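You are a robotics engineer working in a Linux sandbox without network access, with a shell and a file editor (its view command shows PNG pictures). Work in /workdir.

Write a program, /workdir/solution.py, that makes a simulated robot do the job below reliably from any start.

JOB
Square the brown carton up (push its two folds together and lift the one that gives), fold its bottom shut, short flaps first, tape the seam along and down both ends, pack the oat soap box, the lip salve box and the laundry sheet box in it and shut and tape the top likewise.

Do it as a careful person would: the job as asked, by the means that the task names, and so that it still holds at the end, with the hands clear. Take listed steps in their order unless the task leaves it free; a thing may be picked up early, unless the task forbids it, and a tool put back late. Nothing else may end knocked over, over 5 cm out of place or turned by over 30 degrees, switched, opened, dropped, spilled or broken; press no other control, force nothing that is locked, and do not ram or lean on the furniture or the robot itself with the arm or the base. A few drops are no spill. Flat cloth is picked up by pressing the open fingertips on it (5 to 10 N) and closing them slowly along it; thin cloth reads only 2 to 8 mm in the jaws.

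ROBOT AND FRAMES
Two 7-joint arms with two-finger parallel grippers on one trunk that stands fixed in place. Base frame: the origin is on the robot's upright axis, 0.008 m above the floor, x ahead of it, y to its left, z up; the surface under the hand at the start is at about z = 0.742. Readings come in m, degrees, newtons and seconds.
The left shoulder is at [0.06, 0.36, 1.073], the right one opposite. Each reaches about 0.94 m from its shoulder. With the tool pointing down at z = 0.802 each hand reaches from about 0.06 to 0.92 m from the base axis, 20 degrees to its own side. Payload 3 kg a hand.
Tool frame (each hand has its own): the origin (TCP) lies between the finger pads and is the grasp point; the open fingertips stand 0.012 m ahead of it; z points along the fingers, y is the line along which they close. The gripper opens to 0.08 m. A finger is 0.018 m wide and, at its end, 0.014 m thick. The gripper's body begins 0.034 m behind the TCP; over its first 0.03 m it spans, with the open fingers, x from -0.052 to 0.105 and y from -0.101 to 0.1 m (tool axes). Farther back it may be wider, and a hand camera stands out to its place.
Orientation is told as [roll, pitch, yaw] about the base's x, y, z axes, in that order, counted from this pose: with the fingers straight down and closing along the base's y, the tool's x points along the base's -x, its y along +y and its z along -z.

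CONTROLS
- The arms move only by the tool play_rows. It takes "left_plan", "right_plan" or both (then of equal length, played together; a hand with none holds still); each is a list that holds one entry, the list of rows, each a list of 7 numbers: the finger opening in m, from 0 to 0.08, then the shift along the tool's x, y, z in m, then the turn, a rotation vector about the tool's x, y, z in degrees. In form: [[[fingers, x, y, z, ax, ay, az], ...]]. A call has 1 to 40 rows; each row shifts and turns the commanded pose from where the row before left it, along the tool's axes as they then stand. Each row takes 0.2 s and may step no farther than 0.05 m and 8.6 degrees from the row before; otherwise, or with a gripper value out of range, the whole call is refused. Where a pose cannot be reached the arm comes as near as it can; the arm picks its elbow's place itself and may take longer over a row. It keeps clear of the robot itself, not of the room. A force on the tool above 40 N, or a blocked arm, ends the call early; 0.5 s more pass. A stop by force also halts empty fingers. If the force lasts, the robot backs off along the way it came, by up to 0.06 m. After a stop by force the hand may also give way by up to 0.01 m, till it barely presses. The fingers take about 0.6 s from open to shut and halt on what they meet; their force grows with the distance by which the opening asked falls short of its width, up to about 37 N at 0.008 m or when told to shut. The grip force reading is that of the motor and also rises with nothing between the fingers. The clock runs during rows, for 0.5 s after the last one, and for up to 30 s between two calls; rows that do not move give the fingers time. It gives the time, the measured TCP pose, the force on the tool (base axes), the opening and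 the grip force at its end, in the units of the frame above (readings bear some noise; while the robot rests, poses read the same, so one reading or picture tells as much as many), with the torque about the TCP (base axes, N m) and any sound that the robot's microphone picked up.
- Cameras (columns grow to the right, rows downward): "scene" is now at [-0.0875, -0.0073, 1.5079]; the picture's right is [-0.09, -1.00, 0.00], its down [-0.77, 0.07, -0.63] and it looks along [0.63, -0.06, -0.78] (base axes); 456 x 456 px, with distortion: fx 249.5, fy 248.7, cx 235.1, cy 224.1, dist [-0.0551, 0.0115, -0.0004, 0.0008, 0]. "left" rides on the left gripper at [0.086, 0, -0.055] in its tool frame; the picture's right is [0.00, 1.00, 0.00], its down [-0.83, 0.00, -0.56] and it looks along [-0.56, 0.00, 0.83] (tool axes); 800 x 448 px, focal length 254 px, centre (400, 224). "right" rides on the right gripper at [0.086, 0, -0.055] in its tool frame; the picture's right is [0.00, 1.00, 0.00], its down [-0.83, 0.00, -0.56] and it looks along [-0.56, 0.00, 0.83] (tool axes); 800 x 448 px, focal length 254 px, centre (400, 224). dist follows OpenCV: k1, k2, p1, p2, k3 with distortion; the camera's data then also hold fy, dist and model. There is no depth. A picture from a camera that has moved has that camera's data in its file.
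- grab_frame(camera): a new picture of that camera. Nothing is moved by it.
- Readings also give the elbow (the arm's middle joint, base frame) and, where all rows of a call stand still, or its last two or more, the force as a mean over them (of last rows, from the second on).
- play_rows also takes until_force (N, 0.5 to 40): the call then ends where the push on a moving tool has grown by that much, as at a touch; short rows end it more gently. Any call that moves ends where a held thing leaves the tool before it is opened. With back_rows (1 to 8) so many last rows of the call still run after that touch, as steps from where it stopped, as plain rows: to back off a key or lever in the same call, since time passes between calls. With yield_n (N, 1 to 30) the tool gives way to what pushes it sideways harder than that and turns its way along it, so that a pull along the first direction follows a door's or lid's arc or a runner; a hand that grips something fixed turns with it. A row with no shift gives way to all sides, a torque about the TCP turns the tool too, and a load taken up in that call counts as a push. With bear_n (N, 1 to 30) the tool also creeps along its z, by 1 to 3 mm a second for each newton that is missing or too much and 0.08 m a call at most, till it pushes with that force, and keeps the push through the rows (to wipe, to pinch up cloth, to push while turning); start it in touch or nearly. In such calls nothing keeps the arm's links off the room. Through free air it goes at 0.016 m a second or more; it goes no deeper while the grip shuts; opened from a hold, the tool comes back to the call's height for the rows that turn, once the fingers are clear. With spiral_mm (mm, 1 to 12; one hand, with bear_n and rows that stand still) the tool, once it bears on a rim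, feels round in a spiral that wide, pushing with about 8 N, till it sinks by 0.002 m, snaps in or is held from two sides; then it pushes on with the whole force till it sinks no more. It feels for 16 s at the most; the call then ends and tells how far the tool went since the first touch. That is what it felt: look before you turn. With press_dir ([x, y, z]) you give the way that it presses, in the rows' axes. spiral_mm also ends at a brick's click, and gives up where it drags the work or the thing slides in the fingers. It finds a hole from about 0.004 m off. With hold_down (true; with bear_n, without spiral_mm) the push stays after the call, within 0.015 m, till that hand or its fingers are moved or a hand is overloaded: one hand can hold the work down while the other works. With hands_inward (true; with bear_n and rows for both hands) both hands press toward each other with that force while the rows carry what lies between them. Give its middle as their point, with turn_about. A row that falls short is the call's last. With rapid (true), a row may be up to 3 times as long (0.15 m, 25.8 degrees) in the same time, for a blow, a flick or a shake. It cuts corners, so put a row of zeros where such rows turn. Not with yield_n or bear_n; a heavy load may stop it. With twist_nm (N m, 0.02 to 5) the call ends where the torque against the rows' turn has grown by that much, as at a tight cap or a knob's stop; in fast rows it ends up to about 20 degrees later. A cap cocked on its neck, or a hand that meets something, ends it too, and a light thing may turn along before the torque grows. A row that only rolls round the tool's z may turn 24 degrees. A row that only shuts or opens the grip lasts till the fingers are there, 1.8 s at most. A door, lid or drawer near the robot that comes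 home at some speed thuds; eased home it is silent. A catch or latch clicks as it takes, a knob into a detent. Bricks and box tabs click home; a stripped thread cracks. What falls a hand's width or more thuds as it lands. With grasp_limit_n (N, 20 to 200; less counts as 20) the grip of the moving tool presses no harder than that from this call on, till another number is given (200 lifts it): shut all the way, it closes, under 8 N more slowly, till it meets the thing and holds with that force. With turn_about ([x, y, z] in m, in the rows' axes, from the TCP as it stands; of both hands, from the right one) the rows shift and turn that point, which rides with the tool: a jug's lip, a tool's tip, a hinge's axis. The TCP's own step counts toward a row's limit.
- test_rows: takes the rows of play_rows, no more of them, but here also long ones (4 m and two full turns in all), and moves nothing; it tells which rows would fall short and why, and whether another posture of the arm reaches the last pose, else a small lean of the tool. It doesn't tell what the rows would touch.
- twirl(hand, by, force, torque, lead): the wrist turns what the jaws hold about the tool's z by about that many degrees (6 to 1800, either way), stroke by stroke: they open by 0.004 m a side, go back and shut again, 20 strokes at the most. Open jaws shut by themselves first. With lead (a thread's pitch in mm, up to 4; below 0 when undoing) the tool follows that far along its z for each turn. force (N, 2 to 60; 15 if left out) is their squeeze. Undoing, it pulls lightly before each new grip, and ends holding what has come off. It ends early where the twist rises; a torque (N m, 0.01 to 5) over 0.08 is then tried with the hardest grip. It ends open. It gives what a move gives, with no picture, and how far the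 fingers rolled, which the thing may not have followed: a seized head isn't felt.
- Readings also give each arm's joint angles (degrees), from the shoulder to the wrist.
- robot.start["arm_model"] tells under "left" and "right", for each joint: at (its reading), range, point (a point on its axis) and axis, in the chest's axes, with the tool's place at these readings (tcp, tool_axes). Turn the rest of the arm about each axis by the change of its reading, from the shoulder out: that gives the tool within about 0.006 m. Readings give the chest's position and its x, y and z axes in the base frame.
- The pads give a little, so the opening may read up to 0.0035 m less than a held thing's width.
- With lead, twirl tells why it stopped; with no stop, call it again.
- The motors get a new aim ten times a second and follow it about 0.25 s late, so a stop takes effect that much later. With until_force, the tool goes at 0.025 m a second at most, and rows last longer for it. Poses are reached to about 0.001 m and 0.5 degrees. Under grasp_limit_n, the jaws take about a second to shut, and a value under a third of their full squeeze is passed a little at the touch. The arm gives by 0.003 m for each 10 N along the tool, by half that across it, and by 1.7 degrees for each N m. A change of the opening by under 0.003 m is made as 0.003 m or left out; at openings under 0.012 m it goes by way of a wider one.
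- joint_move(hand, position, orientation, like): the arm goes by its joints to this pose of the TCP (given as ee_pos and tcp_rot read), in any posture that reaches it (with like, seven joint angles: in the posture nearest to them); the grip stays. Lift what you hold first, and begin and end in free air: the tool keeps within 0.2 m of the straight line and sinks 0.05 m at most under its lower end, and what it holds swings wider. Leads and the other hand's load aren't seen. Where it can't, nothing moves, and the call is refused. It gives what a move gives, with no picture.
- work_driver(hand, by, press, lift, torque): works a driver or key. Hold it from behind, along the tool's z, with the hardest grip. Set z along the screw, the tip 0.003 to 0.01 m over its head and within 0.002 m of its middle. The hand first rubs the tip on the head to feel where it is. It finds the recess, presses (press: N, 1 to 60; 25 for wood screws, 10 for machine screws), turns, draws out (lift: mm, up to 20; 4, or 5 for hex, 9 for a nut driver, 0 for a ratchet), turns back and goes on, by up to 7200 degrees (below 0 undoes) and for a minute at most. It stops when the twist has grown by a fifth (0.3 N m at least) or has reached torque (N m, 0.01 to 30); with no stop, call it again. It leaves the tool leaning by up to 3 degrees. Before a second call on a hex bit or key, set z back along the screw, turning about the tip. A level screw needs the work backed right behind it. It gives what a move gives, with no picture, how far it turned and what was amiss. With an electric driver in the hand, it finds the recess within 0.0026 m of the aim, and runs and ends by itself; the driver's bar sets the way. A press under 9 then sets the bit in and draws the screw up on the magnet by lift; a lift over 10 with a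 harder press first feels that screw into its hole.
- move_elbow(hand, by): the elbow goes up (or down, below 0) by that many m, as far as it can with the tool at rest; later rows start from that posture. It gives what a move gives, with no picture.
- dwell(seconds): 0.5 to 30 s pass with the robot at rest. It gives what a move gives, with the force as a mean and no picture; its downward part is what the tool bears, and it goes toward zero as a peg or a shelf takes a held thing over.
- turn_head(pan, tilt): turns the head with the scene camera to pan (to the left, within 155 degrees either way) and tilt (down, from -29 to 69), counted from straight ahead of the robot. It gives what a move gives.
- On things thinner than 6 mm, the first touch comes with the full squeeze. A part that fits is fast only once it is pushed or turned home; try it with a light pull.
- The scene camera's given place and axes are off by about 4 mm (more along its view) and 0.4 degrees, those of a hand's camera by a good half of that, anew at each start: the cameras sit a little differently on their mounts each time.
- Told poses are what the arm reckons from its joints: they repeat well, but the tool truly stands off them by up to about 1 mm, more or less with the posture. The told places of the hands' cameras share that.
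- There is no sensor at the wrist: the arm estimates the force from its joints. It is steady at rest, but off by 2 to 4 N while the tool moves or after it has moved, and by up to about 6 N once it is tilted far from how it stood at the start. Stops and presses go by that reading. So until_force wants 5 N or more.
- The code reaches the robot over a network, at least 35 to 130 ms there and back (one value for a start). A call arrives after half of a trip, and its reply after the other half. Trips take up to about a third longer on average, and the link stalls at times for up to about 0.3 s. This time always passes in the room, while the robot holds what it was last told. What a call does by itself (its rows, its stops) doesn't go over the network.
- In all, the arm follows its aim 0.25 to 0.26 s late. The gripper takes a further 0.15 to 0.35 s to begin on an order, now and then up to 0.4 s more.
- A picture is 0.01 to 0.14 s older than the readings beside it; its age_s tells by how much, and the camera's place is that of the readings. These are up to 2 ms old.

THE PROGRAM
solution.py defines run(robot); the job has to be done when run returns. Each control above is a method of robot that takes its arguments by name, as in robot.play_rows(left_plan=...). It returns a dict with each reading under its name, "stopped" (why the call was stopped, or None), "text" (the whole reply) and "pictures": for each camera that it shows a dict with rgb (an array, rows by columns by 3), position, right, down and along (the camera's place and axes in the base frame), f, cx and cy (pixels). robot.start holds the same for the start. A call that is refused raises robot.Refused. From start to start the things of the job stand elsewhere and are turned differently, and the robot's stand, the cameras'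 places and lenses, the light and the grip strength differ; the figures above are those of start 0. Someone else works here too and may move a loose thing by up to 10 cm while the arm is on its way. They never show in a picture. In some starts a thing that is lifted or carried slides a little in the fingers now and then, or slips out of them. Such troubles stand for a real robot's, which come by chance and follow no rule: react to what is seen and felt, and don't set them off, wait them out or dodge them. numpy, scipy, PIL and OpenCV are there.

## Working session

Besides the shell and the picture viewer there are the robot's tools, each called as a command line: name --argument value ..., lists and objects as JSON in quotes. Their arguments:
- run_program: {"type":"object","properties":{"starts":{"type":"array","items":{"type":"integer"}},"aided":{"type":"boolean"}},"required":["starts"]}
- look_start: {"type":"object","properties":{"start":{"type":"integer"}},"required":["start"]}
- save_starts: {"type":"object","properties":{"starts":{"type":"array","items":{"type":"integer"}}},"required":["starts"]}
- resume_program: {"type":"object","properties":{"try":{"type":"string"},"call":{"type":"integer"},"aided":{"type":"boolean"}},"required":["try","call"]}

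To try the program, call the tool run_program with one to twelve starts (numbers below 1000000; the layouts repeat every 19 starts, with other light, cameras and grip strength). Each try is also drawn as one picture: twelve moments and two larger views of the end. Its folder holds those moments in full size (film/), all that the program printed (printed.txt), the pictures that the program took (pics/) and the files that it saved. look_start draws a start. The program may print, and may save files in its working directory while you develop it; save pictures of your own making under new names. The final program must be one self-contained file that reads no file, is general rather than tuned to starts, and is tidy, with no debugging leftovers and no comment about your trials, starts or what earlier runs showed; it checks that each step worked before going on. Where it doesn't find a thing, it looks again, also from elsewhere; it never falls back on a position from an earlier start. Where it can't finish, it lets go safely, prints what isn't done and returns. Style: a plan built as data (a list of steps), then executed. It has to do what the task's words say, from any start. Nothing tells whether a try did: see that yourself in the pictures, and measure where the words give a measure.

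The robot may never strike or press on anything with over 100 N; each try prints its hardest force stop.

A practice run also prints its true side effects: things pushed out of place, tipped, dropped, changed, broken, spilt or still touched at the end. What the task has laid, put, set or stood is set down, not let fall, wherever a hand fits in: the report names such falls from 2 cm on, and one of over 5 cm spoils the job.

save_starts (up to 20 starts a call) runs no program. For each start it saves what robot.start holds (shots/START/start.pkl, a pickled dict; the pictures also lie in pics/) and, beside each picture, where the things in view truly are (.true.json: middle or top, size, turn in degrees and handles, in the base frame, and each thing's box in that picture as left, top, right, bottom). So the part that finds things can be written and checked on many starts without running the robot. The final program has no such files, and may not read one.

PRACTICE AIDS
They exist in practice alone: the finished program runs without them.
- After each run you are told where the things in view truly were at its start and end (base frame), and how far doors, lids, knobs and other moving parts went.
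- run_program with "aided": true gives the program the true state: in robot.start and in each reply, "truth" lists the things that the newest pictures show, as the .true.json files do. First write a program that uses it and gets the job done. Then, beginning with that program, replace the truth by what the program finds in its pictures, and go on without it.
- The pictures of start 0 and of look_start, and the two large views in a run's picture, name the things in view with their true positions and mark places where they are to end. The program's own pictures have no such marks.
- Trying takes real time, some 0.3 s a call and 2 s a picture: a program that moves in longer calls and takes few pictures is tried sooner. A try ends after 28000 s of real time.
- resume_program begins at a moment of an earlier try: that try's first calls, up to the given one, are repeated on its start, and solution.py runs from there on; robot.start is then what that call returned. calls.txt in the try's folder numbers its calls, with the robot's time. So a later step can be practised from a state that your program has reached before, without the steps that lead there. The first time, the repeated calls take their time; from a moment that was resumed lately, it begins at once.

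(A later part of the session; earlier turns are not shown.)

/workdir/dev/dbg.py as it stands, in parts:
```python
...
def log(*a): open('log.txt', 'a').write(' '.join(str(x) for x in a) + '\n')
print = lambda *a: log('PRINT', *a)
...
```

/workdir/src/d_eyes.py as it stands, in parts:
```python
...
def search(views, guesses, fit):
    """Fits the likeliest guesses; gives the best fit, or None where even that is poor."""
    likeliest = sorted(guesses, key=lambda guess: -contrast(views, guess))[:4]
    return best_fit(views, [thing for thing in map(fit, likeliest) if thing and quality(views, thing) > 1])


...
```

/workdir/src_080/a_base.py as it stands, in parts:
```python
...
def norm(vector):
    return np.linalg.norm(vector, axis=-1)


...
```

```bash
cd /workdir && cat src/c_things.py; cat lg.sh; cat dev/st.py; cat mk.py
```

```text
# ---------------------------------------------------------------- the things of the job

CARD = 0.0036
HALF_LENGTH, HALF_WIDTH = 0.11, 0.0747  # the carton's inside
END = HALF_LENGTH + CARD
FLAP = 0.076
UNFOLDED, SPREAD, SHUT = (0, 0, 0, 0), (0, 0, -60, -60), (90, 90, 90, 90)
FLAT = 2.0  # the angle between the walls of the flat carton
FLAT_TOP = 2 * CARD + 2 * HALF_WIDTH * sin(FLAT)
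LONG_HINGE, SHORT_HINGE = 0.051, 0.0465  # from the walls' middle
TRAY_SIZE, TRAY_FLOOR = (0.26, 0.17, 0.01), 0.004
HANDLE_WIDTH, REEL_WIDTH = 0.022, 0.051
GUN_RESTS = {0: (0, 0.029), 90: (6.6, 0.024), 180: (2, 0.028), 270: (21.5, 0.052)}  # by roll: pitch, height of the grip
ROLLER = np.array([-0.179, -0.033, 0.0])  # the tape gun's roller, in the axes of the hand that holds it
ROLLER_RADIUS, SIDE_PLATE = 0.012, 0.031  # from the roller's middle
PRYING = 9  # the roller is this many times as far out of its place as the gun pries the fingers apart
TAB = (0.01, 0.029, 0.0465)  # so far below the lid the roller presses the tape onto the end walls
PAD_LEAN = 14  # fingers that lean more than this meet the card with their slippery shells, not their pads


class Colour(NamedTuple):
    """Hue, saturation and brightness, each as the four corners of a trapezoid."""
    hue: tuple
    saturation: tuple
    value: tuple = (0.05, 0.25, 1.0, 1.1)


BROWN = Colour((8, 20, 38, 50), (0.2, 0.5, 1.0, 1.1))
RED = Colour((-24, -12, 13, 20), (0.3, 0.5, 1.0, 1.1))
YELLOW = Colour((32, 42, 58, 68), (0.35, 0.7, 1.0, 1.1))
PINK = Colour((-55, -40, 2, 16), (0.15, 0.3, 0.52, 0.66))
BLUE = Colour((190, 205, 238, 255), (0.15, 0.42, 1.0, 1.1))
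DARK = Colour((-181, -180, 180, 181), (-0.1, 0.0, 1.0, 1.1), (-0.1, 0.0, 0.12, 0.45))
GUN = "tape gun"
BOXES = {"oat soap box": ((0.088, 0.055, 0.032), YELLOW),
         "lip salve box": ((0.075, 0.050, 0.022), PINK),
         "laundry sheet box": ((0.105, 0.052, 0.030), BLUE)}


@dataclass(frozen=True)
class Thing:
    """Something on the table: the point under it and the azimuth of its `ahead` axis."""
    foot: np.ndarray
    heading: float

    @property
    def ahead(self):
        return level(self.heading)

    @property
    def right(self):
        return level(self.heading - 90)

    def point(self, right=0.0, ahead=0.0, up=0.0):
        return self.foot + right * self.right + ahead * self.ahead + up * UP

    def block(self, middle, size, twist=0):
        axes = np.array([level(self.heading + twist - 90), level(self.heading + twist), UP])
        return [self.point(*middle), *(axes * np.array(size)[:, None] / 2)]

    def near(self, other):
        return norm((self.foot - other.foot)[:2]) < 0.006 and abs(wrap(self.heading - other.heading)) < 3

    def varied(self, change):
        """The thing moved by x, y, z and turned."""
        return replace(self, foot=self.foot + change[:3], heading=self.heading + change[3])


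@dataclass(frozen=True)
class Box(Thing):
    size: tuple  # along `ahead`, along `right`, upward
    name: str = None

    @property
    def colour(self):
        return BOXES[self.name][1]

    def shape(self):
        length, width, height = self.size
        return np.array([self.block((0, 0, height / 2), (width, length, height))])

    def paint(self):
        """The parts that have its colour: a stripe on each side of the label."""
        length, width, height = self.size
        return np.array([self.block((side * width, 0, 0.85 * height), (0.3 * width, length, 0.3 * height))
                         for side in (-0.35, 0.35)])

    def headroom(self):
        """The space that a hand passes through to take it."""
        return np.array([self.block((0, 0, 0.17), (0.21, 0.12, 0.28))])


@dataclass(frozen=True)
class Gun(Thing):
    """`foot` is under the place where it is gripped, `ahead` is toward the roller."""
    roll: int = 0  # about its handle, from lying on its side plate
    colour = RED

    def posed(self, *blocks):
        pitch, height = GUN_RESTS[self.roll]
        spin, middles = turn(self.right, pitch) @ turn(self.ahead, self.roll), np.eye(4, 1)
        return (np.array(blocks) - middles * self.foot) @ spin.T + middles * self.point(up=height)

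    def shape(self):
        """Its handle, its reel of tape and, unless it lies on that, its side plate."""
        reel = [self.block((-0.026, 0.075, 0), (0.108, 0.029, 0.048), twist) for twist in range(0, 180, 30)]
        plate = [self.block((right, ahead, -0.0275), (width, length, 0.003), twist)
                 for right, ahead, width, length, twist in
                 ((-0.012, 0.056, 0.056, 0.12, 0), (0.006, 0.072, 0.034, 0.15, -5), (0.001, 0.131, 0.036, 0.085, -42))
                 if self.roll]
        return self.posed(self.block((0, -0.051, 0), (0.021, 0.128, 0.031 if self.roll % 180 else 0.026)),
                          *reel, *plate)

    def hub(self):
        return self.shape()[1, 0]

    def paint(self):
        hub = [self.block((-0.026, 0.075, 0.025), (0.064, 0.027, 0.002), twist) for twist in range(0, 180, 45)]
        return self.shape()[:1] if self.roll else np.vstack([self.shape()[:1], self.posed(*hub)])

    def headroom(self):
        return np.array([self.block((0, 0, 0.18), (0.21, 0.07, 0.26)), self.block((0, -0.01, 0.19), (0.1, 0.2, 0.24))])

    def nose(self):
        return self.posed(self.block((0.01, 0.155, 0), (0.03, 0.09, 0.058), -45))


@dataclass(frozen=True)
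class Carton(Thing):
    """Its long walls run along `right`. Lying, its bottom flaps point against `ahead`."""
    stance: str  # "lying" on a long wall, "inverted" or "upright"
    corner: float = 90.0  # angle between the walls
    flaps: tuple = UNFOLDED  # the upper ones, folded inward: left, right, near, far
    colour = BROWN

    @property
    def middle(self):
        """Height of the walls' middle when it stands."""
        return LONG_HINGE + (FLAP if self.stance == "inverted" else CARD / 2)

    @property
    def lid(self):
        """Height of the shut flaps' upper face."""
        return self.middle + LONG_HINGE + CARD / 2

    def middle_point(self):
        if self.stance == "lying":
            return self.point(HALF_WIDTH * cos(self.corner), 0, CARD + HALF_WIDTH * sin(self.corner))
        return self.point(up=self.middle)

    def shape(self):
        """For each side its wall, its upper and its lower flap."""
        u, centre = self.right, self.middle_point()
        tube, across = (-self.ahead, UP) if self.stance == "lying" else (UP, self.ahead)
        short, end = u * cos(self.corner) + across * sin(self.corner), u * sin(self.corner) - across * cos(self.corner)
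        sides = [(sign * HALF_LENGTH * u, sign * end, HALF_WIDTH * short, SHORT_HINGE) for sign in (-1, 1)]
        sides += [(sign * HALF_WIDTH * short, sign * across, HALF_LENGTH * u, LONG_HINGE) for sign in (-1, 1)]
        blocks = []
        for (offset, out, span, hinge), upper in zip(sides, self.flaps):
            wall = centre + offset + CARD / 2 * out
            blocks.append([wall, span, hinge * tube, CARD / 2 * out])
            for way, angle in ((tube, upper), (-tube, 90 if self.stance == "upright" else 0)):
                half = FLAP / 2 * (way * cos(angle) - out * sin(angle))
                blocks.append([wall + hinge * way + half, span, half, CARD / 2 * (out * cos(angle) + way * sin(angle))])
        return np.array(blocks)

    paint = shape

    def bulk(self):
        """One block round it all."""
        axes = np.array([self.right, self.ahead, UP])
        corners = (CORNERS @ self.shape() - self.foot) @ axes.T
        low, high = corners.min((0, 1)), corners.max((0, 1))
        return np.array([self.block((low + high) / 2, high - low)])

    def varied(self, change):
        """Further entries of `change` are for the corner and the flaps."""
        return replace(super().varied(change), corner=self.corner + change[4], flaps=tuple(self.flaps + change[5:]))


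# ---------------------------------------------------------------- poses of the hands at these things

def drag_pose(carton, depth):
    """The right hand's pads on the middle of the flat carton."""
    return tip_pose(carton.point(HALF_WIDTH, up=FLAT_TOP - depth), turn(UP, carton.heading) @ FINGERS_DOWN, 0.08, UP)


def stop_pose(carton, corner, press):
    """The left fingertips at the lying carton's left fold; as the wall rises, they climb it and lean away from it."""
    height = np.interp(corner, [40, 80], [0.0032, 0.058])
    wall = max(0.0, height - CARD - CARD * cos(corner)) * cos(corner) / sin(corner) - CARD * sin(corner)
    axes = leaning(UP, -carton.right, max(8, corner - 50))
    return Pose(carton.point(-HALF_LENGTH + wall + press, up=height) - axes @ [-0.009, 0, 0.012], axes, 0.06)


def lift_pose(carton, corner, press):
    """The edges of the right fingertips in the crease of the right fold."""
    crease = carton.point(HALF_LENGTH, up=CARD) + turn(-carton.ahead, corner) @ (
        (2 * HALF_WIDTH - press) * carton.right - 0.001 * UP)
    axes = leaning(UP, -carton.right, -12)
    return Pose(crease - axes @ [0.009, 0, 0.012], axes, 0.05)


def fold_poses(carton, corner, press):
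    return {"left": stop_pose(carton, corner, press), "right": lift_pose(carton, corner, press)}


def cradle_pose(carton, corner, press):
    """The right hand astride the raised fold: one finger beside it, the other bearing on the top by `press`."""
    lean, opening = 20, 0.055
    overlap = opening * sin(lean) - CARD - CARD * cos(corner)
    fold = carton.point(HALF_LENGTH + 2 * HALF_WIDTH * cos(corner) + CARD * sin(corner), 0,
                        2 * CARD + 2 * HALF_WIDTH * sin(corner))
    tip = (fold - overlap * min(sin(lean) / cos(lean), cos(corner) / sin(corner)) * carton.right
           - (opening * sin(lean) + press) * UP)
    axes = turn(carton.ahead, lean) @ turn(UP, carton.heading) @ FINGERS_DOWN
    return Pose(tip + axes @ [0, opening / 2, -0.012], axes, opening)


def stand_up_path(carton, spot):
    """Left hand pinching the lying carton's upper bottom flap, then tipping it up onto `spot`."""
    u, v = carton.right, carton.ahead
    half_wall = HALF_WIDTH * (u * cos(carton.corner) + UP * sin(carton.corner))
    middle = carton.point(up=CARD) + half_wall
    grip = half_wall + CARD / 2 * UP - (LONG_HINGE + 0.058) * v - 0.04 * u
    slant = np.interp(carton.heading, [-20, 15], [0, 18])
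    axes = tool_axes(v * cos(slant) + u * sin(slant), -u)
    path = [Pose(middle + grip, axes, 0.0)]
    for tip in sweep(0, 90, 10):
        spin = turn(UP, (spot.heading - carton.heading) * (tip / 90) ** 2) @ turn(-u, tip)
        place = middle + (spot.foot - middle) * [1, 1, 0] * sin(tip)
        rise = (middle - carton.foot)[2] * (cos(tip) - 1) + (LONG_HINGE + FLAP) * sin(tip) + 0.045
        path.append(Pose(place + rise * UP + spin @ grip, spin @ axes, 0.0))
    return path + [path[-1].moved(-0.044 * UP)]


def short_flap_poses(carton, angles, gap=0.0):
    """Each hand's inner finger on the outside of its short flap, the two folded by these angles."""
    leans = np.interp(angles[0], [110, 140], [28, 12]), np.interp(angles[1], [30, 90], [-10, 0])
    poses = {}
    for hand, out, angle, lean, long_flap in zip(HANDS, (-carton.right, carton.right),
                                                 angles, leans, carton.flaps[:1:-1]):
        axes = tool_axes(-UP * cos(lean) - out * sin(lean), np.cross(out, UP))
        inward = UP * sin(lean) - out * cos(lean)
        along, normal = UP * cos(angle) - out * sin(angle), out * cos(angle) + UP * sin(angle)
        tip = (carton.point(up=carton.middle + SHORT_HINGE) + HALF_LENGTH * out
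               + np.interp(angle, [0, 60], [0.062, 0.04]) * along
               + (CARD / 2 + gap + 0.007 * abs(inward @ normal)) * normal)
        aside = FLAP * sin(np.interp(long_flap, [-30, -12, 0], [0, 12, 0]))  # lest the camera land on that flap's edge
        poses[hand] = Pose(tip - 0.047 * inward + axes @ [aside, 0, -0.012], axes, 0.08)
    return poses


def long_flap_poses(carton, angle, face=1, beyond=0.0):
    """Both hands' fingertips on the outer (face 1) or inner (face -1) side of the long flaps."""
    poses = {}
    lean = np.interp(angle, [-60, 0], [35, 28]) if face > 0 else 18
    radius = beyond + (np.interp(angle, [-50, 0, 45, 90], [0.06, 0.055, 0.055, 0.045]) if face > 0 else 0.056)
    for hand, out in (("left", carton.ahead), ("right", -carton.ahead)):
        along, normal = UP * cos(angle) - out * sin(angle), face * (out * cos(angle) + UP * sin(angle))
        hinge = carton.point(up=carton.middle + LONG_HINGE) + (HALF_WIDTH + CARD / 2) * out
        poses[hand] = tip_pose(hinge + radius * along + CARD / 2 * normal, leaning(UP, out, lean), 0.07, normal)
    return poses


def slide_poses(carton, press):
    """Fingertips on both long walls, to slide and turn the carton on the table."""
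    return {hand: tip_pose(carton.point(up=carton.middle) + (HALF_WIDTH + CARD - press) * out,
                           leaning(UP, out, 38), 0.08, out)
            for hand, out in (("left", carton.ahead), ("right", -carton.ahead))}


def roll_poses(carton, height, press, roll):
    """Pads pressing on the long walls: the right hand rolls the carton, the left one is its pivot."""
    v = carton.ahead
    reach = HALF_WIDTH + CARD - press
    rolled = leaning(-v, turn(v, roll) @ -UP, -PAD_LEAN * cos(roll))
    return {"left": tip_pose(carton.point(0, reach, height - 0.007), leaning(v, UP, PAD_LEAN), 0.0, v),
            "right": tip_pose(carton.point(0, -reach, height), rolled, 0.08, -v)}


def straddle_pose(carton, depth):
    """Left hand with a finger on each long flap, near the end where the tape comes last."""
    return tip_pose(carton.point(-0.07, up=carton.lid - depth), leaning(UP, carton.right, -25), 0.07, UP)


def steady_pose(carton, depth, lean):
    """Left hand on the far flap's outer part, out of the gun's way."""
    return tip_pose(carton.point(0, 0.058, carton.lid - depth), leaning(UP, carton.ahead, lean), 0.08, UP)


def gun_grip_pose(gun):
    """At its handle; where it stands on an edge, at the top of its reel."""
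    handle = gun.point(0, -0.028 * (gun.roll == 180), GUN_RESTS[gun.roll][1])
    return Pose(gun.hub() + 0.04 * UP if gun.roll % 180 else handle, turn(UP, gun.heading) @ FINGERS_DOWN, 0.0)


def gun_turn_pose(gun):
    """Holds a fallen gun so that, set down and let go, it comes to rest a quarter turn nearer to its side plate."""
    spot, pitch, roll = {90: ((-0.055, 0.075), 0, -52), 180: ((-0.05, 0.04), -21, 80),
                         270: ((0, 0.075), 0, 52)}[gun.roll]
    return Pose(gun.point(*spot, 0.135), turn(gun.right, pitch) @ turn(gun.ahead, roll) @ gun_grip_pose(gun).axes, 0.0)


def roller_pose(carton, along, height, pitch):
    """Right hand with the gun's roller in the seam's plane, `height` over the lid, the handle raised by `pitch`."""
    axes = tool_axes(carton.ahead, UP * sin(pitch) - carton.right * cos(pitch))
    return Pose(carton.point(along, up=carton.lid + height) - axes @ ROLLER, axes, 0.0)


def gun_approach(carton):
    """The gun's way to the far end. Its side plate swings onto the long wall, which rights a gun that sags."""
    wall = HALF_WIDTH + CARD + SIDE_PLATE
    stations = ((0.08, wall, 0.04), (0.08, wall + 0.01, 0.04), (0.08, wall + 0.01, -0.035),
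                (END + 0.03, 0, -0.03), (END + 0.03, 0, TAB[-1]), (END + 0.02, 0, TAB[-1]))
    poses = [roller_pose(carton, along, -down, 80).moved(-aside * carton.ahead) for along, aside, down in stations]
    swung = poses[1]._replace(axes=turn(carton.right, -20) @ poses[1].axes)
    return [swung.moved(0.04 * UP - 0.03 * carton.ahead), swung, *poses]


def box_pose(box, side, opening=0.0):
    """A hand at the box's top, tilted so that its camera, to `side` along the box, clears the carton's rim."""
    return Pose(box.point(0, side * 0.004, box.size[2] - 0.002), leaning(UP, side * box.ahead, -18), opening)


def view_pose(target, side, distance, height):
    """Puts a hand's camera `distance` to this side of the target, which it then sees clear of its fingers."""
    eye = np.append((target + distance * level(side))[:2], height)
    lean = np.degrees(np.arctan2(distance, height - target[2])) - 20
    axes = leaning(UP, level(side), lean)
    return Pose(eye - axes @ [0.086, 0, -0.055], axes, 0.08)


def together(poses):
    """Turns a list of poses for both hands into a path for each."""
    return {hand: [pair[hand] for pair in poses] for hand in HANDS}


#!/bin/bash
# lg.sh run first last
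D=$(ls -d runs/${1}* | tail -1); [ -d runs/$1 ] && D=runs/$1
awk -v a=${2:-0} -v b=${3:-9999} '/^ [0-9]/{c=$1} /^   SEE/{c=$2} c>=a&&c<=b' $D/log.txt | { [ -n "$Q" ] && cat || sed 's/ q [-0-9,]*//g'; } | sed 's/the force on the tool//; s/heard: //; s/^ *//' | cut -c1-200
# st.py: load(run, step) -> job-like namespace, offline
import glob,pickle,sys,types
exec(''.join(open(f).read() for f in sorted(glob.glob('/workdir/src/*.py'))))
np.set_printoptions(precision=3,suppress=True,linewidth=200)
def dec(v):
    if isinstance(v,tuple) and len(v) and isinstance(v[0],str) and v[0]=='@': return globals()[v[1]](**dec(v[2]))
    if isinstance(v,dict): return {k:dec(x) for k,x in v.items()}
    return v
def load(run,step):
    s=pickle.load(open(glob.glob('/workdir/runs/%s*/state%02d.pkl'%(run,step))[0],'rb')); j=types.SimpleNamespace(**dec(s['job']))
    j.model={h:Kinematics(s['arm_model'][h],np.array([0,0,1.073])) for h in HANDS}; j.room=Room(j.model,j.edge,j.tray,*j.things.values()); return j
import sys,pickle,base64,glob
# mk.py mode [first last [run]]
mode=sys.argv[1]; first=int(sys.argv[2]) if len(sys.argv)>2 else 0; last=int(sys.argv[3]) if len(sys.argv)>3 else 99
R=lambda f:open('/workdir/'+f).read()
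st='';call=0
if first:
    d=glob.glob('/workdir/runs/%s*'%sys.argv[4])[0]; b=open(d+'/state%02d.pkl'%first,'rb').read(); st=base64.b64encode(b).decode(); call=pickle.loads(b)['call']; print('resume',d.split('/')[-1],call)
import os
call=int(os.environ.get('CALL',call))
head='\nRETRY,FIRST,LAST,CALL0,STATE=%s,%d,%d,%d,%r\n'%(os.environ.get('RETRY','0'),first,last,call,st)
if mode=='truth': s=R('src/a_base.py')+R('src/b_arms.py')+R('src/c_things.py')+R('dev/truth_eyes.py')+R('src/f_steps.py')+head+R('dev/dbg.py')+R('dev/run_truth.py')
else:
    s=''.join(open(f).read() for f in sorted(glob.glob('/workdir/src/*.py')))
    if mode=='dev': s+=head+R('dev/dbg.py')+(R(os.environ['X']) if 'X' in os.environ else '')+R('dev/run_dev.py')
open('/workdir/solution.py','w').write(s); compile(s,'solution.py','exec')
```

```bash
cd /workdir && sed -n 296,330p src/f_steps.py; ls runs/080_start1009* | head -30; cat runs/080_start1009*/printed.txt; cat dev/e71.py
```

```text
        if bottom_up():
            raise Trouble("the carton has not turned with the hand")

    # -- the flaps

    def fold_short_flaps(self):
        """Bends them well past shut, so that they stay level by themselves: else the long ones jam on them."""
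        arms, bends = self.arms, np.array([151.0, 151.0])
        if max(self.carton.flaps[2:]) > 3:
            self.bend_long_flaps(-35, -6)
        for _ in range(3):
            carton = self.carton
            first = np.interp(carton.flaps[:2], [-30, 0, 15, 90], [-30, 0, 0, 70])
            self.approach_carton(short_flap_poses(carton, first, 0.02))
            self.carton, *self.forms = (replace(carton, flaps=(rest, rest, *carton.flaps[2:]), corner=90)
                                        for rest in (5, 88))
            arms.move(together([short_flap_poses(carton, angles) for angles in np.linspace(first, bends, 21)]),
                      step=0.008)
            arms.wait(15)
            arms.move(together([short_flap_poses(carton, angles) for angles in np.linspace(bends, 70, 9)]), step=0.01)
            rest = np.array(self.look_at_carton().flaps[:2])
            if rest.min() > 82:
                return
            bends = np.clip(bends + (90 - rest) * 0.8, 130, 160)
        raise Trouble("the short flaps do not stay down")

    def bend_long_flaps(self, bend, rest):
        """Pushes them in or out to `bend`, from where they should spring back to `rest`; gives where they do."""
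        arms, carton, face = self.arms, self.carton, np.sign(bend - rest)
        first = min(carton.flaps[2:]) - 25 if face > 0 else max(carton.flaps[2:]) + 10
        self.approach_carton(long_flap_poses(carton, first, face, 0.045))
        self.carton = replace(carton, flaps=(*carton.flaps[:2], rest, rest))
        arms.move(together([long_flap_poses(carton, angle, face) for angle in sweep(first, bend, 6)]), step=0.008)
        arms.wait(5)
        arms.move(together([long_flap_poses(carton, angle, face) for angle in sweep(bend, rest - 15 * face, 10)]),
calls.txt
film
film.png
pics
printed.txt
solution.py
Could not fold the top's short flaps: stopped in row 12 (left hand): the force on the tool passed its limit at 55 N (the readings are from after the stop); the commanded pose is now the measured one
Could not fold the top's short flaps: stopped in row 19 (left hand): the force on the tool passed its limit at 46 N (the readings are from after the stop) (hand on the other arm); the commanded pose is now the measured one
Could not fold the top's short flaps: stopped in row 19 (left hand): the force on the tool passed its limit at 46 N (the readings are from after the stop) (hand on the other arm); the commanded pose is now the measured one
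Could not fold the top's short flaps: stopped in row 19 (right hand): the force on the tool passed its limit at 49 N (the readings are from after the stop) (hand on the other arm); the commanded pose is now the measured one
Could not fold the top's short flaps: stopped in row 19 (left hand): the force on the tool passed its limit at 54 N (the readings are from after the stop) (hand on the other arm); the commanded pose is now the measured one
Could not fold the top's short flaps: stopped in row 18 (left hand): the force on the tool passed its limit at 52 N (the readings are from after the stop) (hand on the other arm); the commanded pose is now the measured one
Could not fold the top's short flaps: stopped in row 19 (left hand): the force on the tool passed its limit at 51 N (the readings are from after the stop) (hand on the other arm); the commanded pose is now the measured one
Could not fold the top's short flaps: stopped in row 19 (left hand): the force on the tool passed its limit at 47 N (the readings are from after the stop) (hand on the other arm); the commanded pose is now the measured one
Not done: fold the top's short flaps; fold the top's long flaps; tape the top's seam along and down both ends; take the hands away
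import glob,re,numpy as np,sys
for d in sorted(sum((glob.glob('/workdir/runs/'+a+'*') for a in sys.argv[1:]),[])):
    try: L=open(d+'/log.txt').read().split('\n')
    except Exception: continue
    P=[i for i,l in enumerate(L) if 'pressed' in l]
    for i in [a for a,b in zip(P,P[1:]) if L[a].count(',')==2 and L[b].count(',')==2 and b-a<25]:
        R=[]
        for l in L[i-1:i-40:-1]:
            m=re.search(r'\| r (\S+) .*?F (\S+) .*?w([\d.]+)',l)
            if not m or '| l' in l: continue
            p=np.array(eval(m[1])); 
            if R and np.linalg.norm(p-R[0][0])>40: break
            R.insert(0,(p,np.array(eval(m[2])),float(m[3]),'rip' in l))
        u=(R[0][0]-R[-1][0])*[1,1,0]; u=u/np.linalg.norm(u)
        print(d[-12:].replace('_start',':'),'w%.1f'%R[0][2],' '.join('%.0f:%.0f%s%s'%((R[0][0]-p)@u-8,(f-R[0][1])@u,'+'*int(round((w-R[0][2])/.35)),'R' if r else '') for p,f,w,r in R[1:]))
```

```bash
cd /workdir && ls runs/081_start1003*; grep -n "STEP\|pressed\|Could\|Trouble\|TROUBLE" runs/081_start1003*/log.txt | head -40; cat dev/dbg.py | head -120
```

```text
calls.txt
film
film.png
log.txt
pics
printed.txt
see006_carton0.pkl
see013_carton1.pkl
see015_box3.pkl
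see015_box4.pkl
see015_gun2.pkl
see017_box5.pkl
see017_box6.pkl
see022_carton7.pkl
see027_carton8.pkl
see043_carton10.pkl
see043_carton9.pkl
see048_carton11.pkl
see060_carton12.pkl
see060_carton13.pkl
see060_carton14.pkl
see060_carton15.pkl
see065_carton16.pkl
see075_carton17.pkl
see075_carton18.pkl
see080_carton19.pkl
see088_carton20.pkl
see088_carton21.pkl
see093_carton22.pkl
see102_carton23.pkl
see107_carton24.pkl
see114_carton25.pkl
see119_carton26.pkl
see122_carton27.pkl
see125_gun28.pkl
see210_carton29.pkl
see210_carton30.pkl
solution.py
state00.pkl
state01.pkl
state02.pkl
state03.pkl
state04.pkl
state05.pkl
state06.pkl
state07.pkl
state08.pkl
1:STEP 0 find the flat carton call 0 t0
8:STEP 1 feel how high the table is call 8 t5
15:STEP 2 find the table's edge, the tape gun and the boxes call 15 t16
23:STEP 3 push the carton's folds together and lift one call 17 t20
51:STEP 4 square the carton up call 43 t82
70:STEP 5 stand the carton bottom up call 60 t131
86:STEP 6 fold the bottom's short flaps call 75 t168
100:STEP 7 fold the bottom's long flaps call 88 t203
114:STEP 8 tape the bottom's seam along and down both ends call 102 t232
156:NOTE pressed 0,0,0
164:   pressed 1,1,1
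188:   pressed 1,1,1,1,1,1,1,1,1
202:   pressed 1,1,1
225:TROUBLE 8 #210 tape the tape does not hold all along

# ======================================================= development harness
import pickle, base64, traceback, time as _time
np.set_printoptions(precision=4, suppress=True, linewidth=200)
T = {}; CALL = [CALL0]; JOB = [None]; LASTPIC = {}
def log(*a): open('log.txt', 'a').write(' '.join(str(x) for x in a) + '\n')
print = lambda *a: log('PRINT', *a)
def fm(v, k=1): return ','.join('%.0f' % (x * k) for x in v)
def show(c):
    s = '(%s) %.1f' % (fm(c.foot, 1000), c.heading)
    return s + (' %s c%.1f f%s' % (c.stance[:3], c.corner, fm(c.flaps)) if isinstance(c, Carton) else ' roll %d' % c.roll if isinstance(c, Gun) else '')
def zt(): return T.get('toiletries tray', T.get('red tape gun'))['foot_top_z'][0]
def true_gun():
    g = T['red tape gun']; p = np.array(g['handles'][0]) + 0.056 * level(g['yaw']); p[2] = zt(); return Gun(p, g['yaw'], 0 if g['tilt'] < 45 else 180 if g['tilt'] > 135 else 90 if g['handles'][0][2] - zt() < 0.024 else 270)
def true_box(n):
    g = T[n]; p = np.array(g['centre']); p[2] = g['foot_top_z'][0]; return Box(p, g['yaw'], BOXES[n][0], n)
def true_carton(guess):
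    N = lambda n: T.get('brown carton ' + n); f = np.array(T['brown carton']['centre']); b = np.array(N('back wall')['centre']); l = np.array(N('left wall')['centre'])
    th = N('left wall')['now']; u = unit((np.array(N('back wall')['pivot']) - np.array(N('left wall')['pivot'])) * [1, 1, 0])
    if T['brown carton']['tilt'] < 45:
        f[2] = zt(); return Carton(f, azimuth(u) + 90, 'lying', th)
    M = (f + b) / 2; st = 'inverted' if M[2] - zt() > 0.09 else 'upright'; mz = M[2]; M[2] = zt()
    c = Carton(M, wrap(azimuth(u) + 90, guess.heading, 180), st); w = unit(b - f); w = w * np.sign(w @ c.ahead)
    fl = list(guess.flaps)
    for n, t in T.items():
        if n.endswith('flap') and t['pivot'][2] > mz and t['_call'] > CALL[0] - 3:
            d = np.array(t['pivot']) - M; fl[int(np.argmax([-d @ c.right, d @ c.right, -d @ c.ahead, d @ c.ahead]))] = t['now']
    return replace(c, corner=90 - abs(th - 90) * np.sign(w @ c.right), flaps=tuple(fl))
def dump_view(guess, true, **kw):
    pickle.dump(dict(guess=guess.__dict__, true=true.__dict__, pics=dict(LASTPIC), T=T, reading={k: v for k, v in JOB[0].arms.reading.items() if k not in ('pictures', 'truth')}, **kw), open('view%03d.pkl' % CALL[0], 'wb'))
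def note(o):
    tr = o.get('truth')
    if tr:
        for t in (tr.get('things', []) if isinstance(tr, dict) else tr): T[t['name']] = dict(t, _call=CALL[0])
class Spy:
    def __init__(s, robot):
        s.r = robot; s.start = dict(robot.start); s.Refused = robot.Refused; note(s.start)
        if STATE: s.start.setdefault('arm_model', STATE['arm_model'])
    def __getattr__(s, name):
        def call(**kw):
            CALL[0] += 1
            try: o = getattr(s.r, name)(**kw)
            except s.Refused as e: CALL[0] -= 1; log('NOTE refused', CALL[0], name, kw.get('hand', ''), str(e)[:200]); raise
            if name == 'grab_frame': note(o); LASTPIC[kw['camera']] = CALL[0]
            elif 'left_ee_pos' in o:
                hs = [h for h in HANDS if h + '_plan' in kw or kw.get('hand') == h or np.abs(o[h + '_wrist_force']).max() > 6]
                extra = [l[:150] for l in o['text'].split('\n') if not l.startswith(('time', 'left_', 'right_', 'chest', 'head', 'stops so', 'left joints', 'right joints'))]
                log(' %d t%.0f' % (CALL[0], o['time']), *['| %s %s F %s w%.1f q %s' % (h[0], fm(o[h + '_ee_pos'], 1000), fm(o[h + '_wrist_force']), o[h + '_width'] * 1000, fm(o[h + '_joint angles'])) for h in hs], *extra)
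            return o
        return call
def enc(v):
    if isinstance(v, Thing): return ('@', type(v).__name__, {k: ('%', tuple(x)) if isinstance(x, Colour) else x for k, x in v.__dict__.items()})
    if isinstance(v, dict): return {k: enc(x) for k, x in v.items()}
    if type(v).__name__ == 'Room': return ('#', v.__dict__)
    return v
def dec(v):
    if isinstance(v, tuple) and len(v) and isinstance(v[0], str):
        if v[0] == '@' and 'colour' in v[2]: d = dec(v[2]); c = d.pop('colour'); return Box(**d, name=c and next(n for n in BOXES if BOXES[n][1] == c))
        if v[0] == '@': return globals()[v[1]](**dec(v[2]))
        if v[0] == '%': return Colour(*v[1])
        if v[0] == '#': r = Room.__new__(Room); r.__dict__.update(v[1]); return r
    if isinstance(v, dict): return {k: dec(x) for k, x in v.items()}
    return v
STATE = pickle.loads(base64.b64decode(STATE)) if STATE else None
```

```bash
cd /workdir && ./lg.sh 081_start1003 102 212 | cut -c1-150
```

```text
SEE 102 carton r0.25 true (655,-155,758) 69.0 inv c88.2 f88,88,52,52 err 0,2,1/0.0 c0 f-2,-0,1,0 q0.71,0.90
STEP 8 tape the bottom's seam along and down both ends call 102 t232
CHOSE [[69.03, 0.0], [100.0, 0.0]] m13#8 4s
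103 t241 | l 680,-35,1089 F 1,1,2 w79.9
104 t243 | r 614,-260,1088 F 3,1,0 w79.9
105 t244 | l 696,-46,895 F 1,0,1 w79.9 | r 614,-260,895 F 3,1,-1 w79.9
SEE 107 carton r0 true (655,-155,758) 69.0 inv c88.2 f88,88,52,52 err 0,2,1/0.0 c0 f-2,-0,1,0 q0.83,0.86
108 t250 | l 639,-61,895 F 2,5,2 w79.9 | r 671,-245,895 F 1,-4,1 w79.9
109 t251 | l 635,-40,895 F 1,-1,3 w79.9 | r 674,-266,895 F 2,2,0 w79.9
110 t253 | l 635,-39,1088 F 1,1,1 w79.9 | r 675,-266,1088 F 2,2,-1 w79.9
111 t254 | r 678,-285,1203 F 2,0,-0 w79.9
112 t256 | l 588,-37,1203 F 0,1,1 w79.9
SEE 114 carton r0.25 true (664,-151,758) 99.9 inv c88.2 f88,88,52,52 err -0,1,1/-0.1 c1 f-2,-0,1,0 q0.76,0.95
CHOSE [] m12#4 0s
115 t260 | r 440,-501,1119 F 1,1,1 w79.9
116 t263 | l 590,-163,1089 F 0,0,4 w79.9
117 t264 | l 589,-162,1033 F 0,-1,3 w69.8 | r 440,-500,1119 F 1,-1,-0 w79.9
SEE 119 carton r0 true (664,-151,758) 99.9 inv c88.2 f88,88,52,52 err -0,1,1/-0.1 c1 f-2,-0,1,0 q0.78,0.54
120 t268 | l 590,-164,952 F 3,0,17 w68.8
SEE 122 carton r0.05 true (664,-151,758) 99.9 inv c88.2 f90,90,90,90 err 4,-0,1/-0.1 c-0 f0,0,0,0 q0.73,0.95
123 t271 | l 590,-164,952 F 2,1,18 w68.8 | r 753,-565,1089 F 0,1,0 w79.9
124 t272 | l 590,-164,952 F -1,0,17 w68.8 | r 812,-583,903 F 1,1,-0 w79.9
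SEE 125 gun r0.16 true (810,-579,758) -7.0 roll 0 err 2,-1,1/-0.1 q0.93,0.97
126 t277 | l 590,-164,952 F -1,-0,17 w68.8 | r 811,-579,788 F 1,2,2 w60.1
127 t278 | l 590,-164,952 F -1,0,17 w68.8 | r 811,-579,788 F 1,1,2 w22.0
128 t280 | l 590,-164,952 F -1,0,17 w68.8 | r 810,-579,887 F 2,0,-3 w22.0
129 t284 | l 590,-164,952 F 0,-0,16 w68.8 | r 773,-284,1121 F 3,0,-4 w22.0
130 t290 | l 590,-164,952 F 0,0,17 w68.8 | r 800,-127,1074 F 5,-0,-4 w22.0
131 t291 | l 590,-164,952 F -0,-0,17 w68.8 | r 787,-130,1074 F 6,1,-4 w22.0
132 t292 | l 590,-164,952 F -0,-0,17 w68.8 | r 787,-131,1075 F 6,2,-4 w22.0
133 t293 | l 590,-164,952 F 0,-0,17 w68.8 | r 785,-131,1074 F 8,2,-4 w22.0
134 t294 | l 590,-164,952 F -0,0,16 w68.8 | r 784,-132,1075 F 8,2,-4 w22.0
135 t294 | l 590,-164,952 F 0,-0,17 w68.8 | r 783,-131,1074 F 8,1,-4 w22.3
136 t295 | l 590,-164,952 F -0,-1,16 w68.8 | r 780,-132,1074 F 9,2,-4 w22.3
137 t296 | l 590,-164,952 F -0,-0,17 w68.8 | r 780,-132,1074 F 9,1,-4 w22.3
138 t297 | l 590,-164,952 F 0,-0,16 w68.8 | r 778,-132,1075 F 9,2,-4 w22.7
139 t298 | l 590,-164,952 F -0,0,17 w68.8 | r 776,-132,1075 F 9,2,-4 w22.7
140 t298 | l 590,-164,952 F -0,0,16 w68.8 | r 775,-132,1075 F 9,2,-4 w22.7
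141 t299 | l 590,-164,952 F -0,-0,17 w68.8 | r 775,-132,1075 F 9,2,-3 w22.7
142 t301 | l 590,-164,952 F -0,0,17 w68.8 | r 775,-132,1093 F 7,0,-6 w23.0
143 t302 | l 590,-164,952 F -0,0,17 w68.8 | r 775,-132,1093 F 7,0,-6 w23.0
144 t303 | l 590,-164,952 F -0,-0,17 w68.8 | r 775,-132,1112 F 6,0,-6 w23.0
145 t304 | l 590,-164,952 F -0,-0,17 w68.8
NOTE pressed 0,0,0
146 t308 | l 590,-164,952 F -0,0,17 w68.8 | r 769,-133,1137 F 6,1,-5 w22.0
147 t308 | l 590,-164,952 F 0,0,17 w68.8 | r 767,-133,1135 F 5,1,10 w22.0 rip
148 t310 | l 590,-164,952 F 1,-0,16 w68.8 | r 767,-133,1135 F 4,1,9 w22.0
149 t311 | l 590,-164,952 F 1,-0,16 w68.8 | r 748,-135,1134 F 6,2,7 w22.0 rip
150 t312 | l 590,-164,952 F 0,-0,16 w68.8 | r 748,-135,1134 F 6,2,7 w22.0
151 t313 | l 590,-164,952 F 1,-0,16 w68.8 | r 729,-139,1134 F 7,2,9 w22.0 rip
152 t314 | l 590,-164,952 F 1,-0,16 w68.8 | r 729,-139,1134 F 7,2,9 w22.0
pressed 1,1,1
153 t316 | l 594,-164,994 F -1,0,0 w69.8 | r 730,-138,1134 F 6,2,9 w22.0
154 t318 | l 566,-7,994 F -0,1,3 w69.8 | r 729,-139,1134 F 5,2,9 w22.0
155 t324 | l 639,10,995 F 1,1,1 w79.9 | r 729,-139,1134 F 4,1,10 w22.0
156 t326 | l 657,-90,970 F -0,0,2 w79.9 | r 729,-139,1134 F 4,1,10 w22.0
157 t329 | l 656,-89,952 F -0,0,11 w79.9 | r 729,-139,1134 F 4,1,10 w22.0
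158 t330 | l 656,-89,952 F 0,0,11 w79.9 | r 711,-143,1134 F 6,1,11 w22.0 rip
159 t331 | l 656,-89,952 F 0,-0,11 w79.9 | r 711,-143,1134 F 6,1,11 w22.0
160 t333 | l 656,-89,952 F 0,-0,11 w79.9 | r 680,-148,1134 F 7,1,8 w22.0 rip
161 t334 | l 656,-89,952 F 0,0,11 w79.9 | r 680,-148,1134 F 6,1,8 w22.0
162 t336 | l 656,-89,952 F 0,0,11 w79.9 | r 649,-154,1132 F 7,2,8 w22.0 rip
163 t337 | l 656,-89,952 F 0,-0,11 w79.9 | r 649,-154,1132 F 7,2,7 w22.0
164 t339 | l 656,-89,952 F 0,0,11 w79.9 | r 617,-159,1129 F 5,0,6 w22.0 rip
165 t340 | l 656,-89,952 F -0,-0,11 w79.9
166 t342 | l 657,-89,952 F 0,-0,11 w79.9 | r 584,-164,1125 F 6,-0,6 w22.3 rip
167 t343 | l 657,-89,952 F -0,-0,11 w79.9 | r 584,-164,1125 F 6,-0,6 w22.3
168 t345 | l 657,-89,952 F 0,-0,11 w79.9 | r 550,-170,1120 F 6,1,3 w22.3 rip
169 t346 | l 657,-89,952 F 0,-0,11 w79.9
170 t348 | l 657,-89,952 F 0,-0,11 w79.9 | r 518,-176,1113 F 6,0,3 w22.3 rip
171 t349 | l 657,-89,952 F -0,-0,11 w79.9
172 t351 | l 657,-89,952 F -0,0,11 w79.9 | r 487,-181,1107 F 6,0,2 w22.3 rip
173 t352 | l 657,-89,952 F 0,-0,11 w79.9
174 t354 | l 657,-89,952 F 0,-0,11 w79.9 | r 457,-187,1100 F 4,1,2 w22.3 rip
175 t356 | l 657,-89,952 F -0,0,11 w79.9
pressed 1,1,1,1,1,1,1,1,1
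176 t357 | l 657,-93,951 F -4,3,16 w79.9
177 t362 | l 657,-93,951 F -4,3,16 w79.9 | r 386,-199,1030 F 4,-0,-2 w22.0
178 t363 | l 658,-93,951 F -2,2,16 w79.9 | r 394,-197,1029 F -0,0,-4 w23.0 rip
179 t364 | l 658,-93,951 F -2,2,16 w79.9
180 t365 | l 658,-92,951 F -2,2,16 w79.9 | r 394,-198,1020 F 1,0,-3 w23.0
181 t366 | l 658,-92,951 F -2,2,16 w79.9 | r 395,-197,1020 F -0,-0,-3 w23.0
182 t366 | l 658,-92,951 F -2,2,16 w79.9 | r 397,-197,1020 F -0,0,-4 w23.8
183 t367 | l 658,-92,951 F -2,2,16 w79.9 | r 399,-197,1027 F -0,0,-5 w23.8
184 t368 | l 658,-92,951 F -2,2,16 w79.9 | r 400,-196,1027 F -1,-0,-4 w24.1 rip
185 t369 | l 658,-92,951 F -2,2,16 w79.9
186 t370 | l 658,-92,951 F -2,2,16 w79.9 | r 400,-197,1012 F 1,-1,-2 w24.1
187 t371 | l 658,-92,951 F -2,2,16 w79.9 | r 401,-196,1012 F -1,-1,-3 w24.5 rip
188 t372 | l 658,-92,951 F -2,2,16 w79.9
pressed 1,1,1
189 t374 | l 658,-92,951 F -3,2,16 w79.9 | r 436,-190,1038 F 2,1,-5 w24.1
190 t375 | l 658,-92,951 F -3,2,16 w79.9 | r 446,-189,1044 F 3,-1,-4 w24.1
191 t376 | l 658,-92,951 F -2,2,16 w79.9 | r 457,-187,1051 F 2,0,-4 w24.1
192 t377 | l 658,-92,951 F -2,2,16 w79.9 | r 467,-185,1057 F 2,-1,-5 w23.8
193 t378 | l 658,-92,951 F -2,2,16 w79.9 | r 478,-183,1062 F 0,-1,-4 w23.4
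194 t379 | l 658,-92,951 F -1,2,15 w79.9 | r 489,-182,1067 F -4,-0,0 w23.8
195 t380 | l 658,-92,951 F -2,3,16 w79.9 | r 452,-188,1066 F 4,1,-4 w22.3
196 t381 | l 658,-92,951 F -2,3,16 w79.9 | r 462,-247,1067 F 3,2,-4 w22.3
197 t383 | l 658,-92,951 F -2,4,16 w79.9 | r 462,-247,1170 F 4,1,-5 w22.3 snap
198 t384 | l 657,-91,993 F 0,0,1 w79.9
199 t386 | l 637,26,993 F 2,-0,2 w79.9
200 t387 | l 637,26,1089 F 2,-1,1 w79.9
201 t389 | l 440,270,1119 F 1,-0,2 w79.9
202 t396 | r 811,-579,839 F 1,0,-2 w22.0
203 t398 | r 812,-579,806 F 2,1,-1 w22.0 stopped in row 12 (right hand):  changed by as much as was asked; the commanded pose now lies on the row's li
204 t400 | r 811,-579,806 F 1,1,0 w59.8
205 t402 | l 440,270,1119 F -1,-2,2 w79.9 | r 754,-562,1089 F 1,1,0 w59.8
206 t405 | r 690,-283,1204 F 3,-1,-0 w59.8
207 t408 | l 600,-35,1204 F 1,0,2 w79.9
208 t409 | l 600,-36,1204 F 2,-2,1 w79.9 | r 690,-283,1204 F 2,1,-1 w79.9
SEE 210 carton r0.25 true (664,-150,758) 100.5 inv c88.0 f90,90,90,90 err 0,1,1/-0.1 c0 f0,0,-0,-0 q0.81,0.93
SEE 210 carton r0.25 true (664,-150,758) 100.5 inv c88.0 f90,90,90,90 err 0,1,1/-0.2 c0 f-3,-2,-45,-46 q0.78,0.75
TROUBLE 8 #210 tape the tape does not hold all along
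STOPPED
```

```bash
cd /workdir && ls runs/080_start1009*/pics | tail -70 | grep png | tr '\n' ' '; tail -5 runs/080_start1009*/calls.txt | cut -c1-300; wc -l runs/080_start1009*/calls.txt
```

```text
293_right.png 303_left.png 304_right.png 308_right.png 314_left.png 315_right.png 324_left.png 325_right.png 329_right.png 335_left.png 336_right.png 345_left.png 346_right.png 351_left.png 352_right.png 360_left.png 361_right.png 366_left.png 367_right.png 374_left.png 375_right.png 386_left.png 387_right.png 400_left.png 401_right.png 413_left.png 414_right.png 427_left.png 428_right.png 441_left.png 442_right.png 454_left.png 455_right.png 468_left.png 469_right.png 415 904.4 s play_rows
416 905.7 s play_rows
417 907.7 s play_rows
418 909.8 s joint_move
419 912.5 s joint_move
419 runs/080_start1009/calls.txt
```

```bash
cd /workdir && cat > dev/e71.py <<'EOF'
import glob,re,numpy as np,sys
for d in sorted(sum((glob.glob('/workdir/runs/'+a+'*') for a in sys.argv[1:]),[])):
    try: L=open(d+'/log.txt').read().split('\n')
    except Exception: continue
    P=[i for i,l in enumerate(L) if 'pressed' in l]
    for i in [a for a,b,c in zip(P,P[1:],P[2:]) if L[a].count(',')==2 and L[b].count(',')==2 and L[c].count(',')==8]:
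        R=[]
        for l in L[i-1:i-40:-1]:
            m=re.search(r'\| r (\S+) F (\S+) w([\d.]+)',l)
            if not m: continue
            p=np.array(eval(m[1])); 
            if R and np.linalg.norm((p-R[0][0])[:2])>40: break
            R.insert(0,(p,np.array(eval(m[2])),float(m[3]),' rip' in l or ',rip' in l))
        u=(R[0][0]-R[-1][0])*[1,1,0]; u=u/np.linalg.norm(u)
        S=[];last=None
        for p,f,w,r in R[1:]:
            if last is not None and np.abs(p-last).max()<=0 and not r: continue
            S.append(('/ ' if last is not None and abs(p[2]-last[2])>8 else '')+'%.0f:%.0f%s%s'%((R[0][0]-p)@u-8,(f-R[0][1])@u,'+'*int(round((w-R[0][2])/.35)),'R' if r else '')); last=p
        print(d[-13:].replace('_start',':').split('/')[-1],'w%.1f'%R[0][2],' '.join(S))
EOF
python3 dev/e71.py 076 077 078 079 081 | cut -c1-170
```

```text
076:106 w22.0 3:2 4:3R / 4:3R / 4:3R
076:106 w22.0 4:5R / 4:3 5:4R / 5:3R
076:108 w21.9 4:2 5:3R / 5:1+R / 6:1+ 8:2+R
076:108 w21.9 3:4R / 3:3R / 3:4 4:5R
076:120 w22.1 4:3R / 3:1 5:2R / 6:3R
076:120 w22.1 4:4R / 4:4R / 3:4R
076:127 w22.0 3:4R / 4:3R / 3:4R
076:127 w22.0 4:5R / 4:4R / 4:4R
076:129 w22.0 5:-1 6:1 7:2R / 6:2R / 7:2R
076:129 w22.0 5:4R / 5:4R / 5:4R
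076:132 w22.0 4:3 5:4R / 5:4R / 5:3R
076:132 w22.0 5:4R / 5:2R / 5:3R
077:111 w22.0 4:1 5:2R / 5:1R / 6:2R 5:1
077:111 w22.0 4:4R / 4:2 6:4R / 6:2R
077:130 w22.1 5:4 6:5R / 7:3R / 7:3R
077:130 w22.1 4:3R / 3:3R / 4:2R
077:133 w22.0 5:4 6:4 9:4 9:6 11:4+ 13:4+R / 13:5+ 14:4++R / 14:3++ 15:4++R
077:134 w21.8 4:3 6:4R / 6:4R / 6:3R
077:134 w21.8 4:3R / 3:2R / 4:2R
077:135 w22.0 4:4R / 4:2R 4:2 / 3:3R 4:3
077:135 w22.0 4:4R / 3:2R / 4:2R
077:136 w22.0 5:3 6:3 7:4R / 7:4R / 7:3R
077:136 w22.0 4:4R / 4:2R / 4:2 6:4R
077:137 w22.1 4:5R / 4:4 5:5R / 5:4R
077:137 w22.1 4:4R 5:4 / 5:2R / 5:1R
077:138 w22.0 4:3 6:3R / 6:1R / 6:1R
077:138 w22.0 5:6R / 5:5R / 5:3R
078:133 w22.0 4:2 5:3 7:3 9:3+ 9:2+ 12:2+R / 11:2+ 13:3++R / 14:4++ 15:4++R
078:140 w22.0 5:1R / 5:-0 6:2R / 7:2R
078:140 w22.0 3:4R / 2:3R / 3:6R
078:141 w22.1 3:5R / 3:3R / 3:4R
078:141 w22.1 3:3R / 3:3R / 4:5R
078:142 w22.1 3:4R / 3:5R / 3:6R
078:142 w22.1 3:7R 3:7 / 3:5R / 4:5R
078:143 w22.1 3:5R / 2:3R / 3:5R
078:143 w22.1 3:5R / 4:4R / 4:4R
078:145 w22.1 3:3R / 3:2R / 3:2R
078:145 w22.1 3:5R 4:5 / 3:3R / 3:3R 4:3
078:147 w22.0 4:5R / 3:3R / 4:5R
078:147 w22.0 4:5R / 4:4R 4:3 / 5:3R
078:150 w22.0 5:4 6:4R / 6:3R / 6:5R
078:150 w22.0 4:5R / 4:4R / 5:3 5:4R
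079:133 w22.0 4:3 6:4 7:3 8:4+ 10:5+ 11:5+R / 12:4+ 13:4++R / 14:4++ 14:3++R
079:133 w22.0 5:4 6:5 8:5+ 9:4+ 10:3+ 13:3+R / 13:4++ 14:5++R / 15:4++ 16:5++R
081:1003 w22.0 5:1 6:1 7:3 9:3 9:3+ 13:4+ 15:4++ 17:4++ 17:4++ / 17:2+++ / 17:1+++
081:1009 w22.0 4:4 6:5R / 6:5R / 6:4R
```

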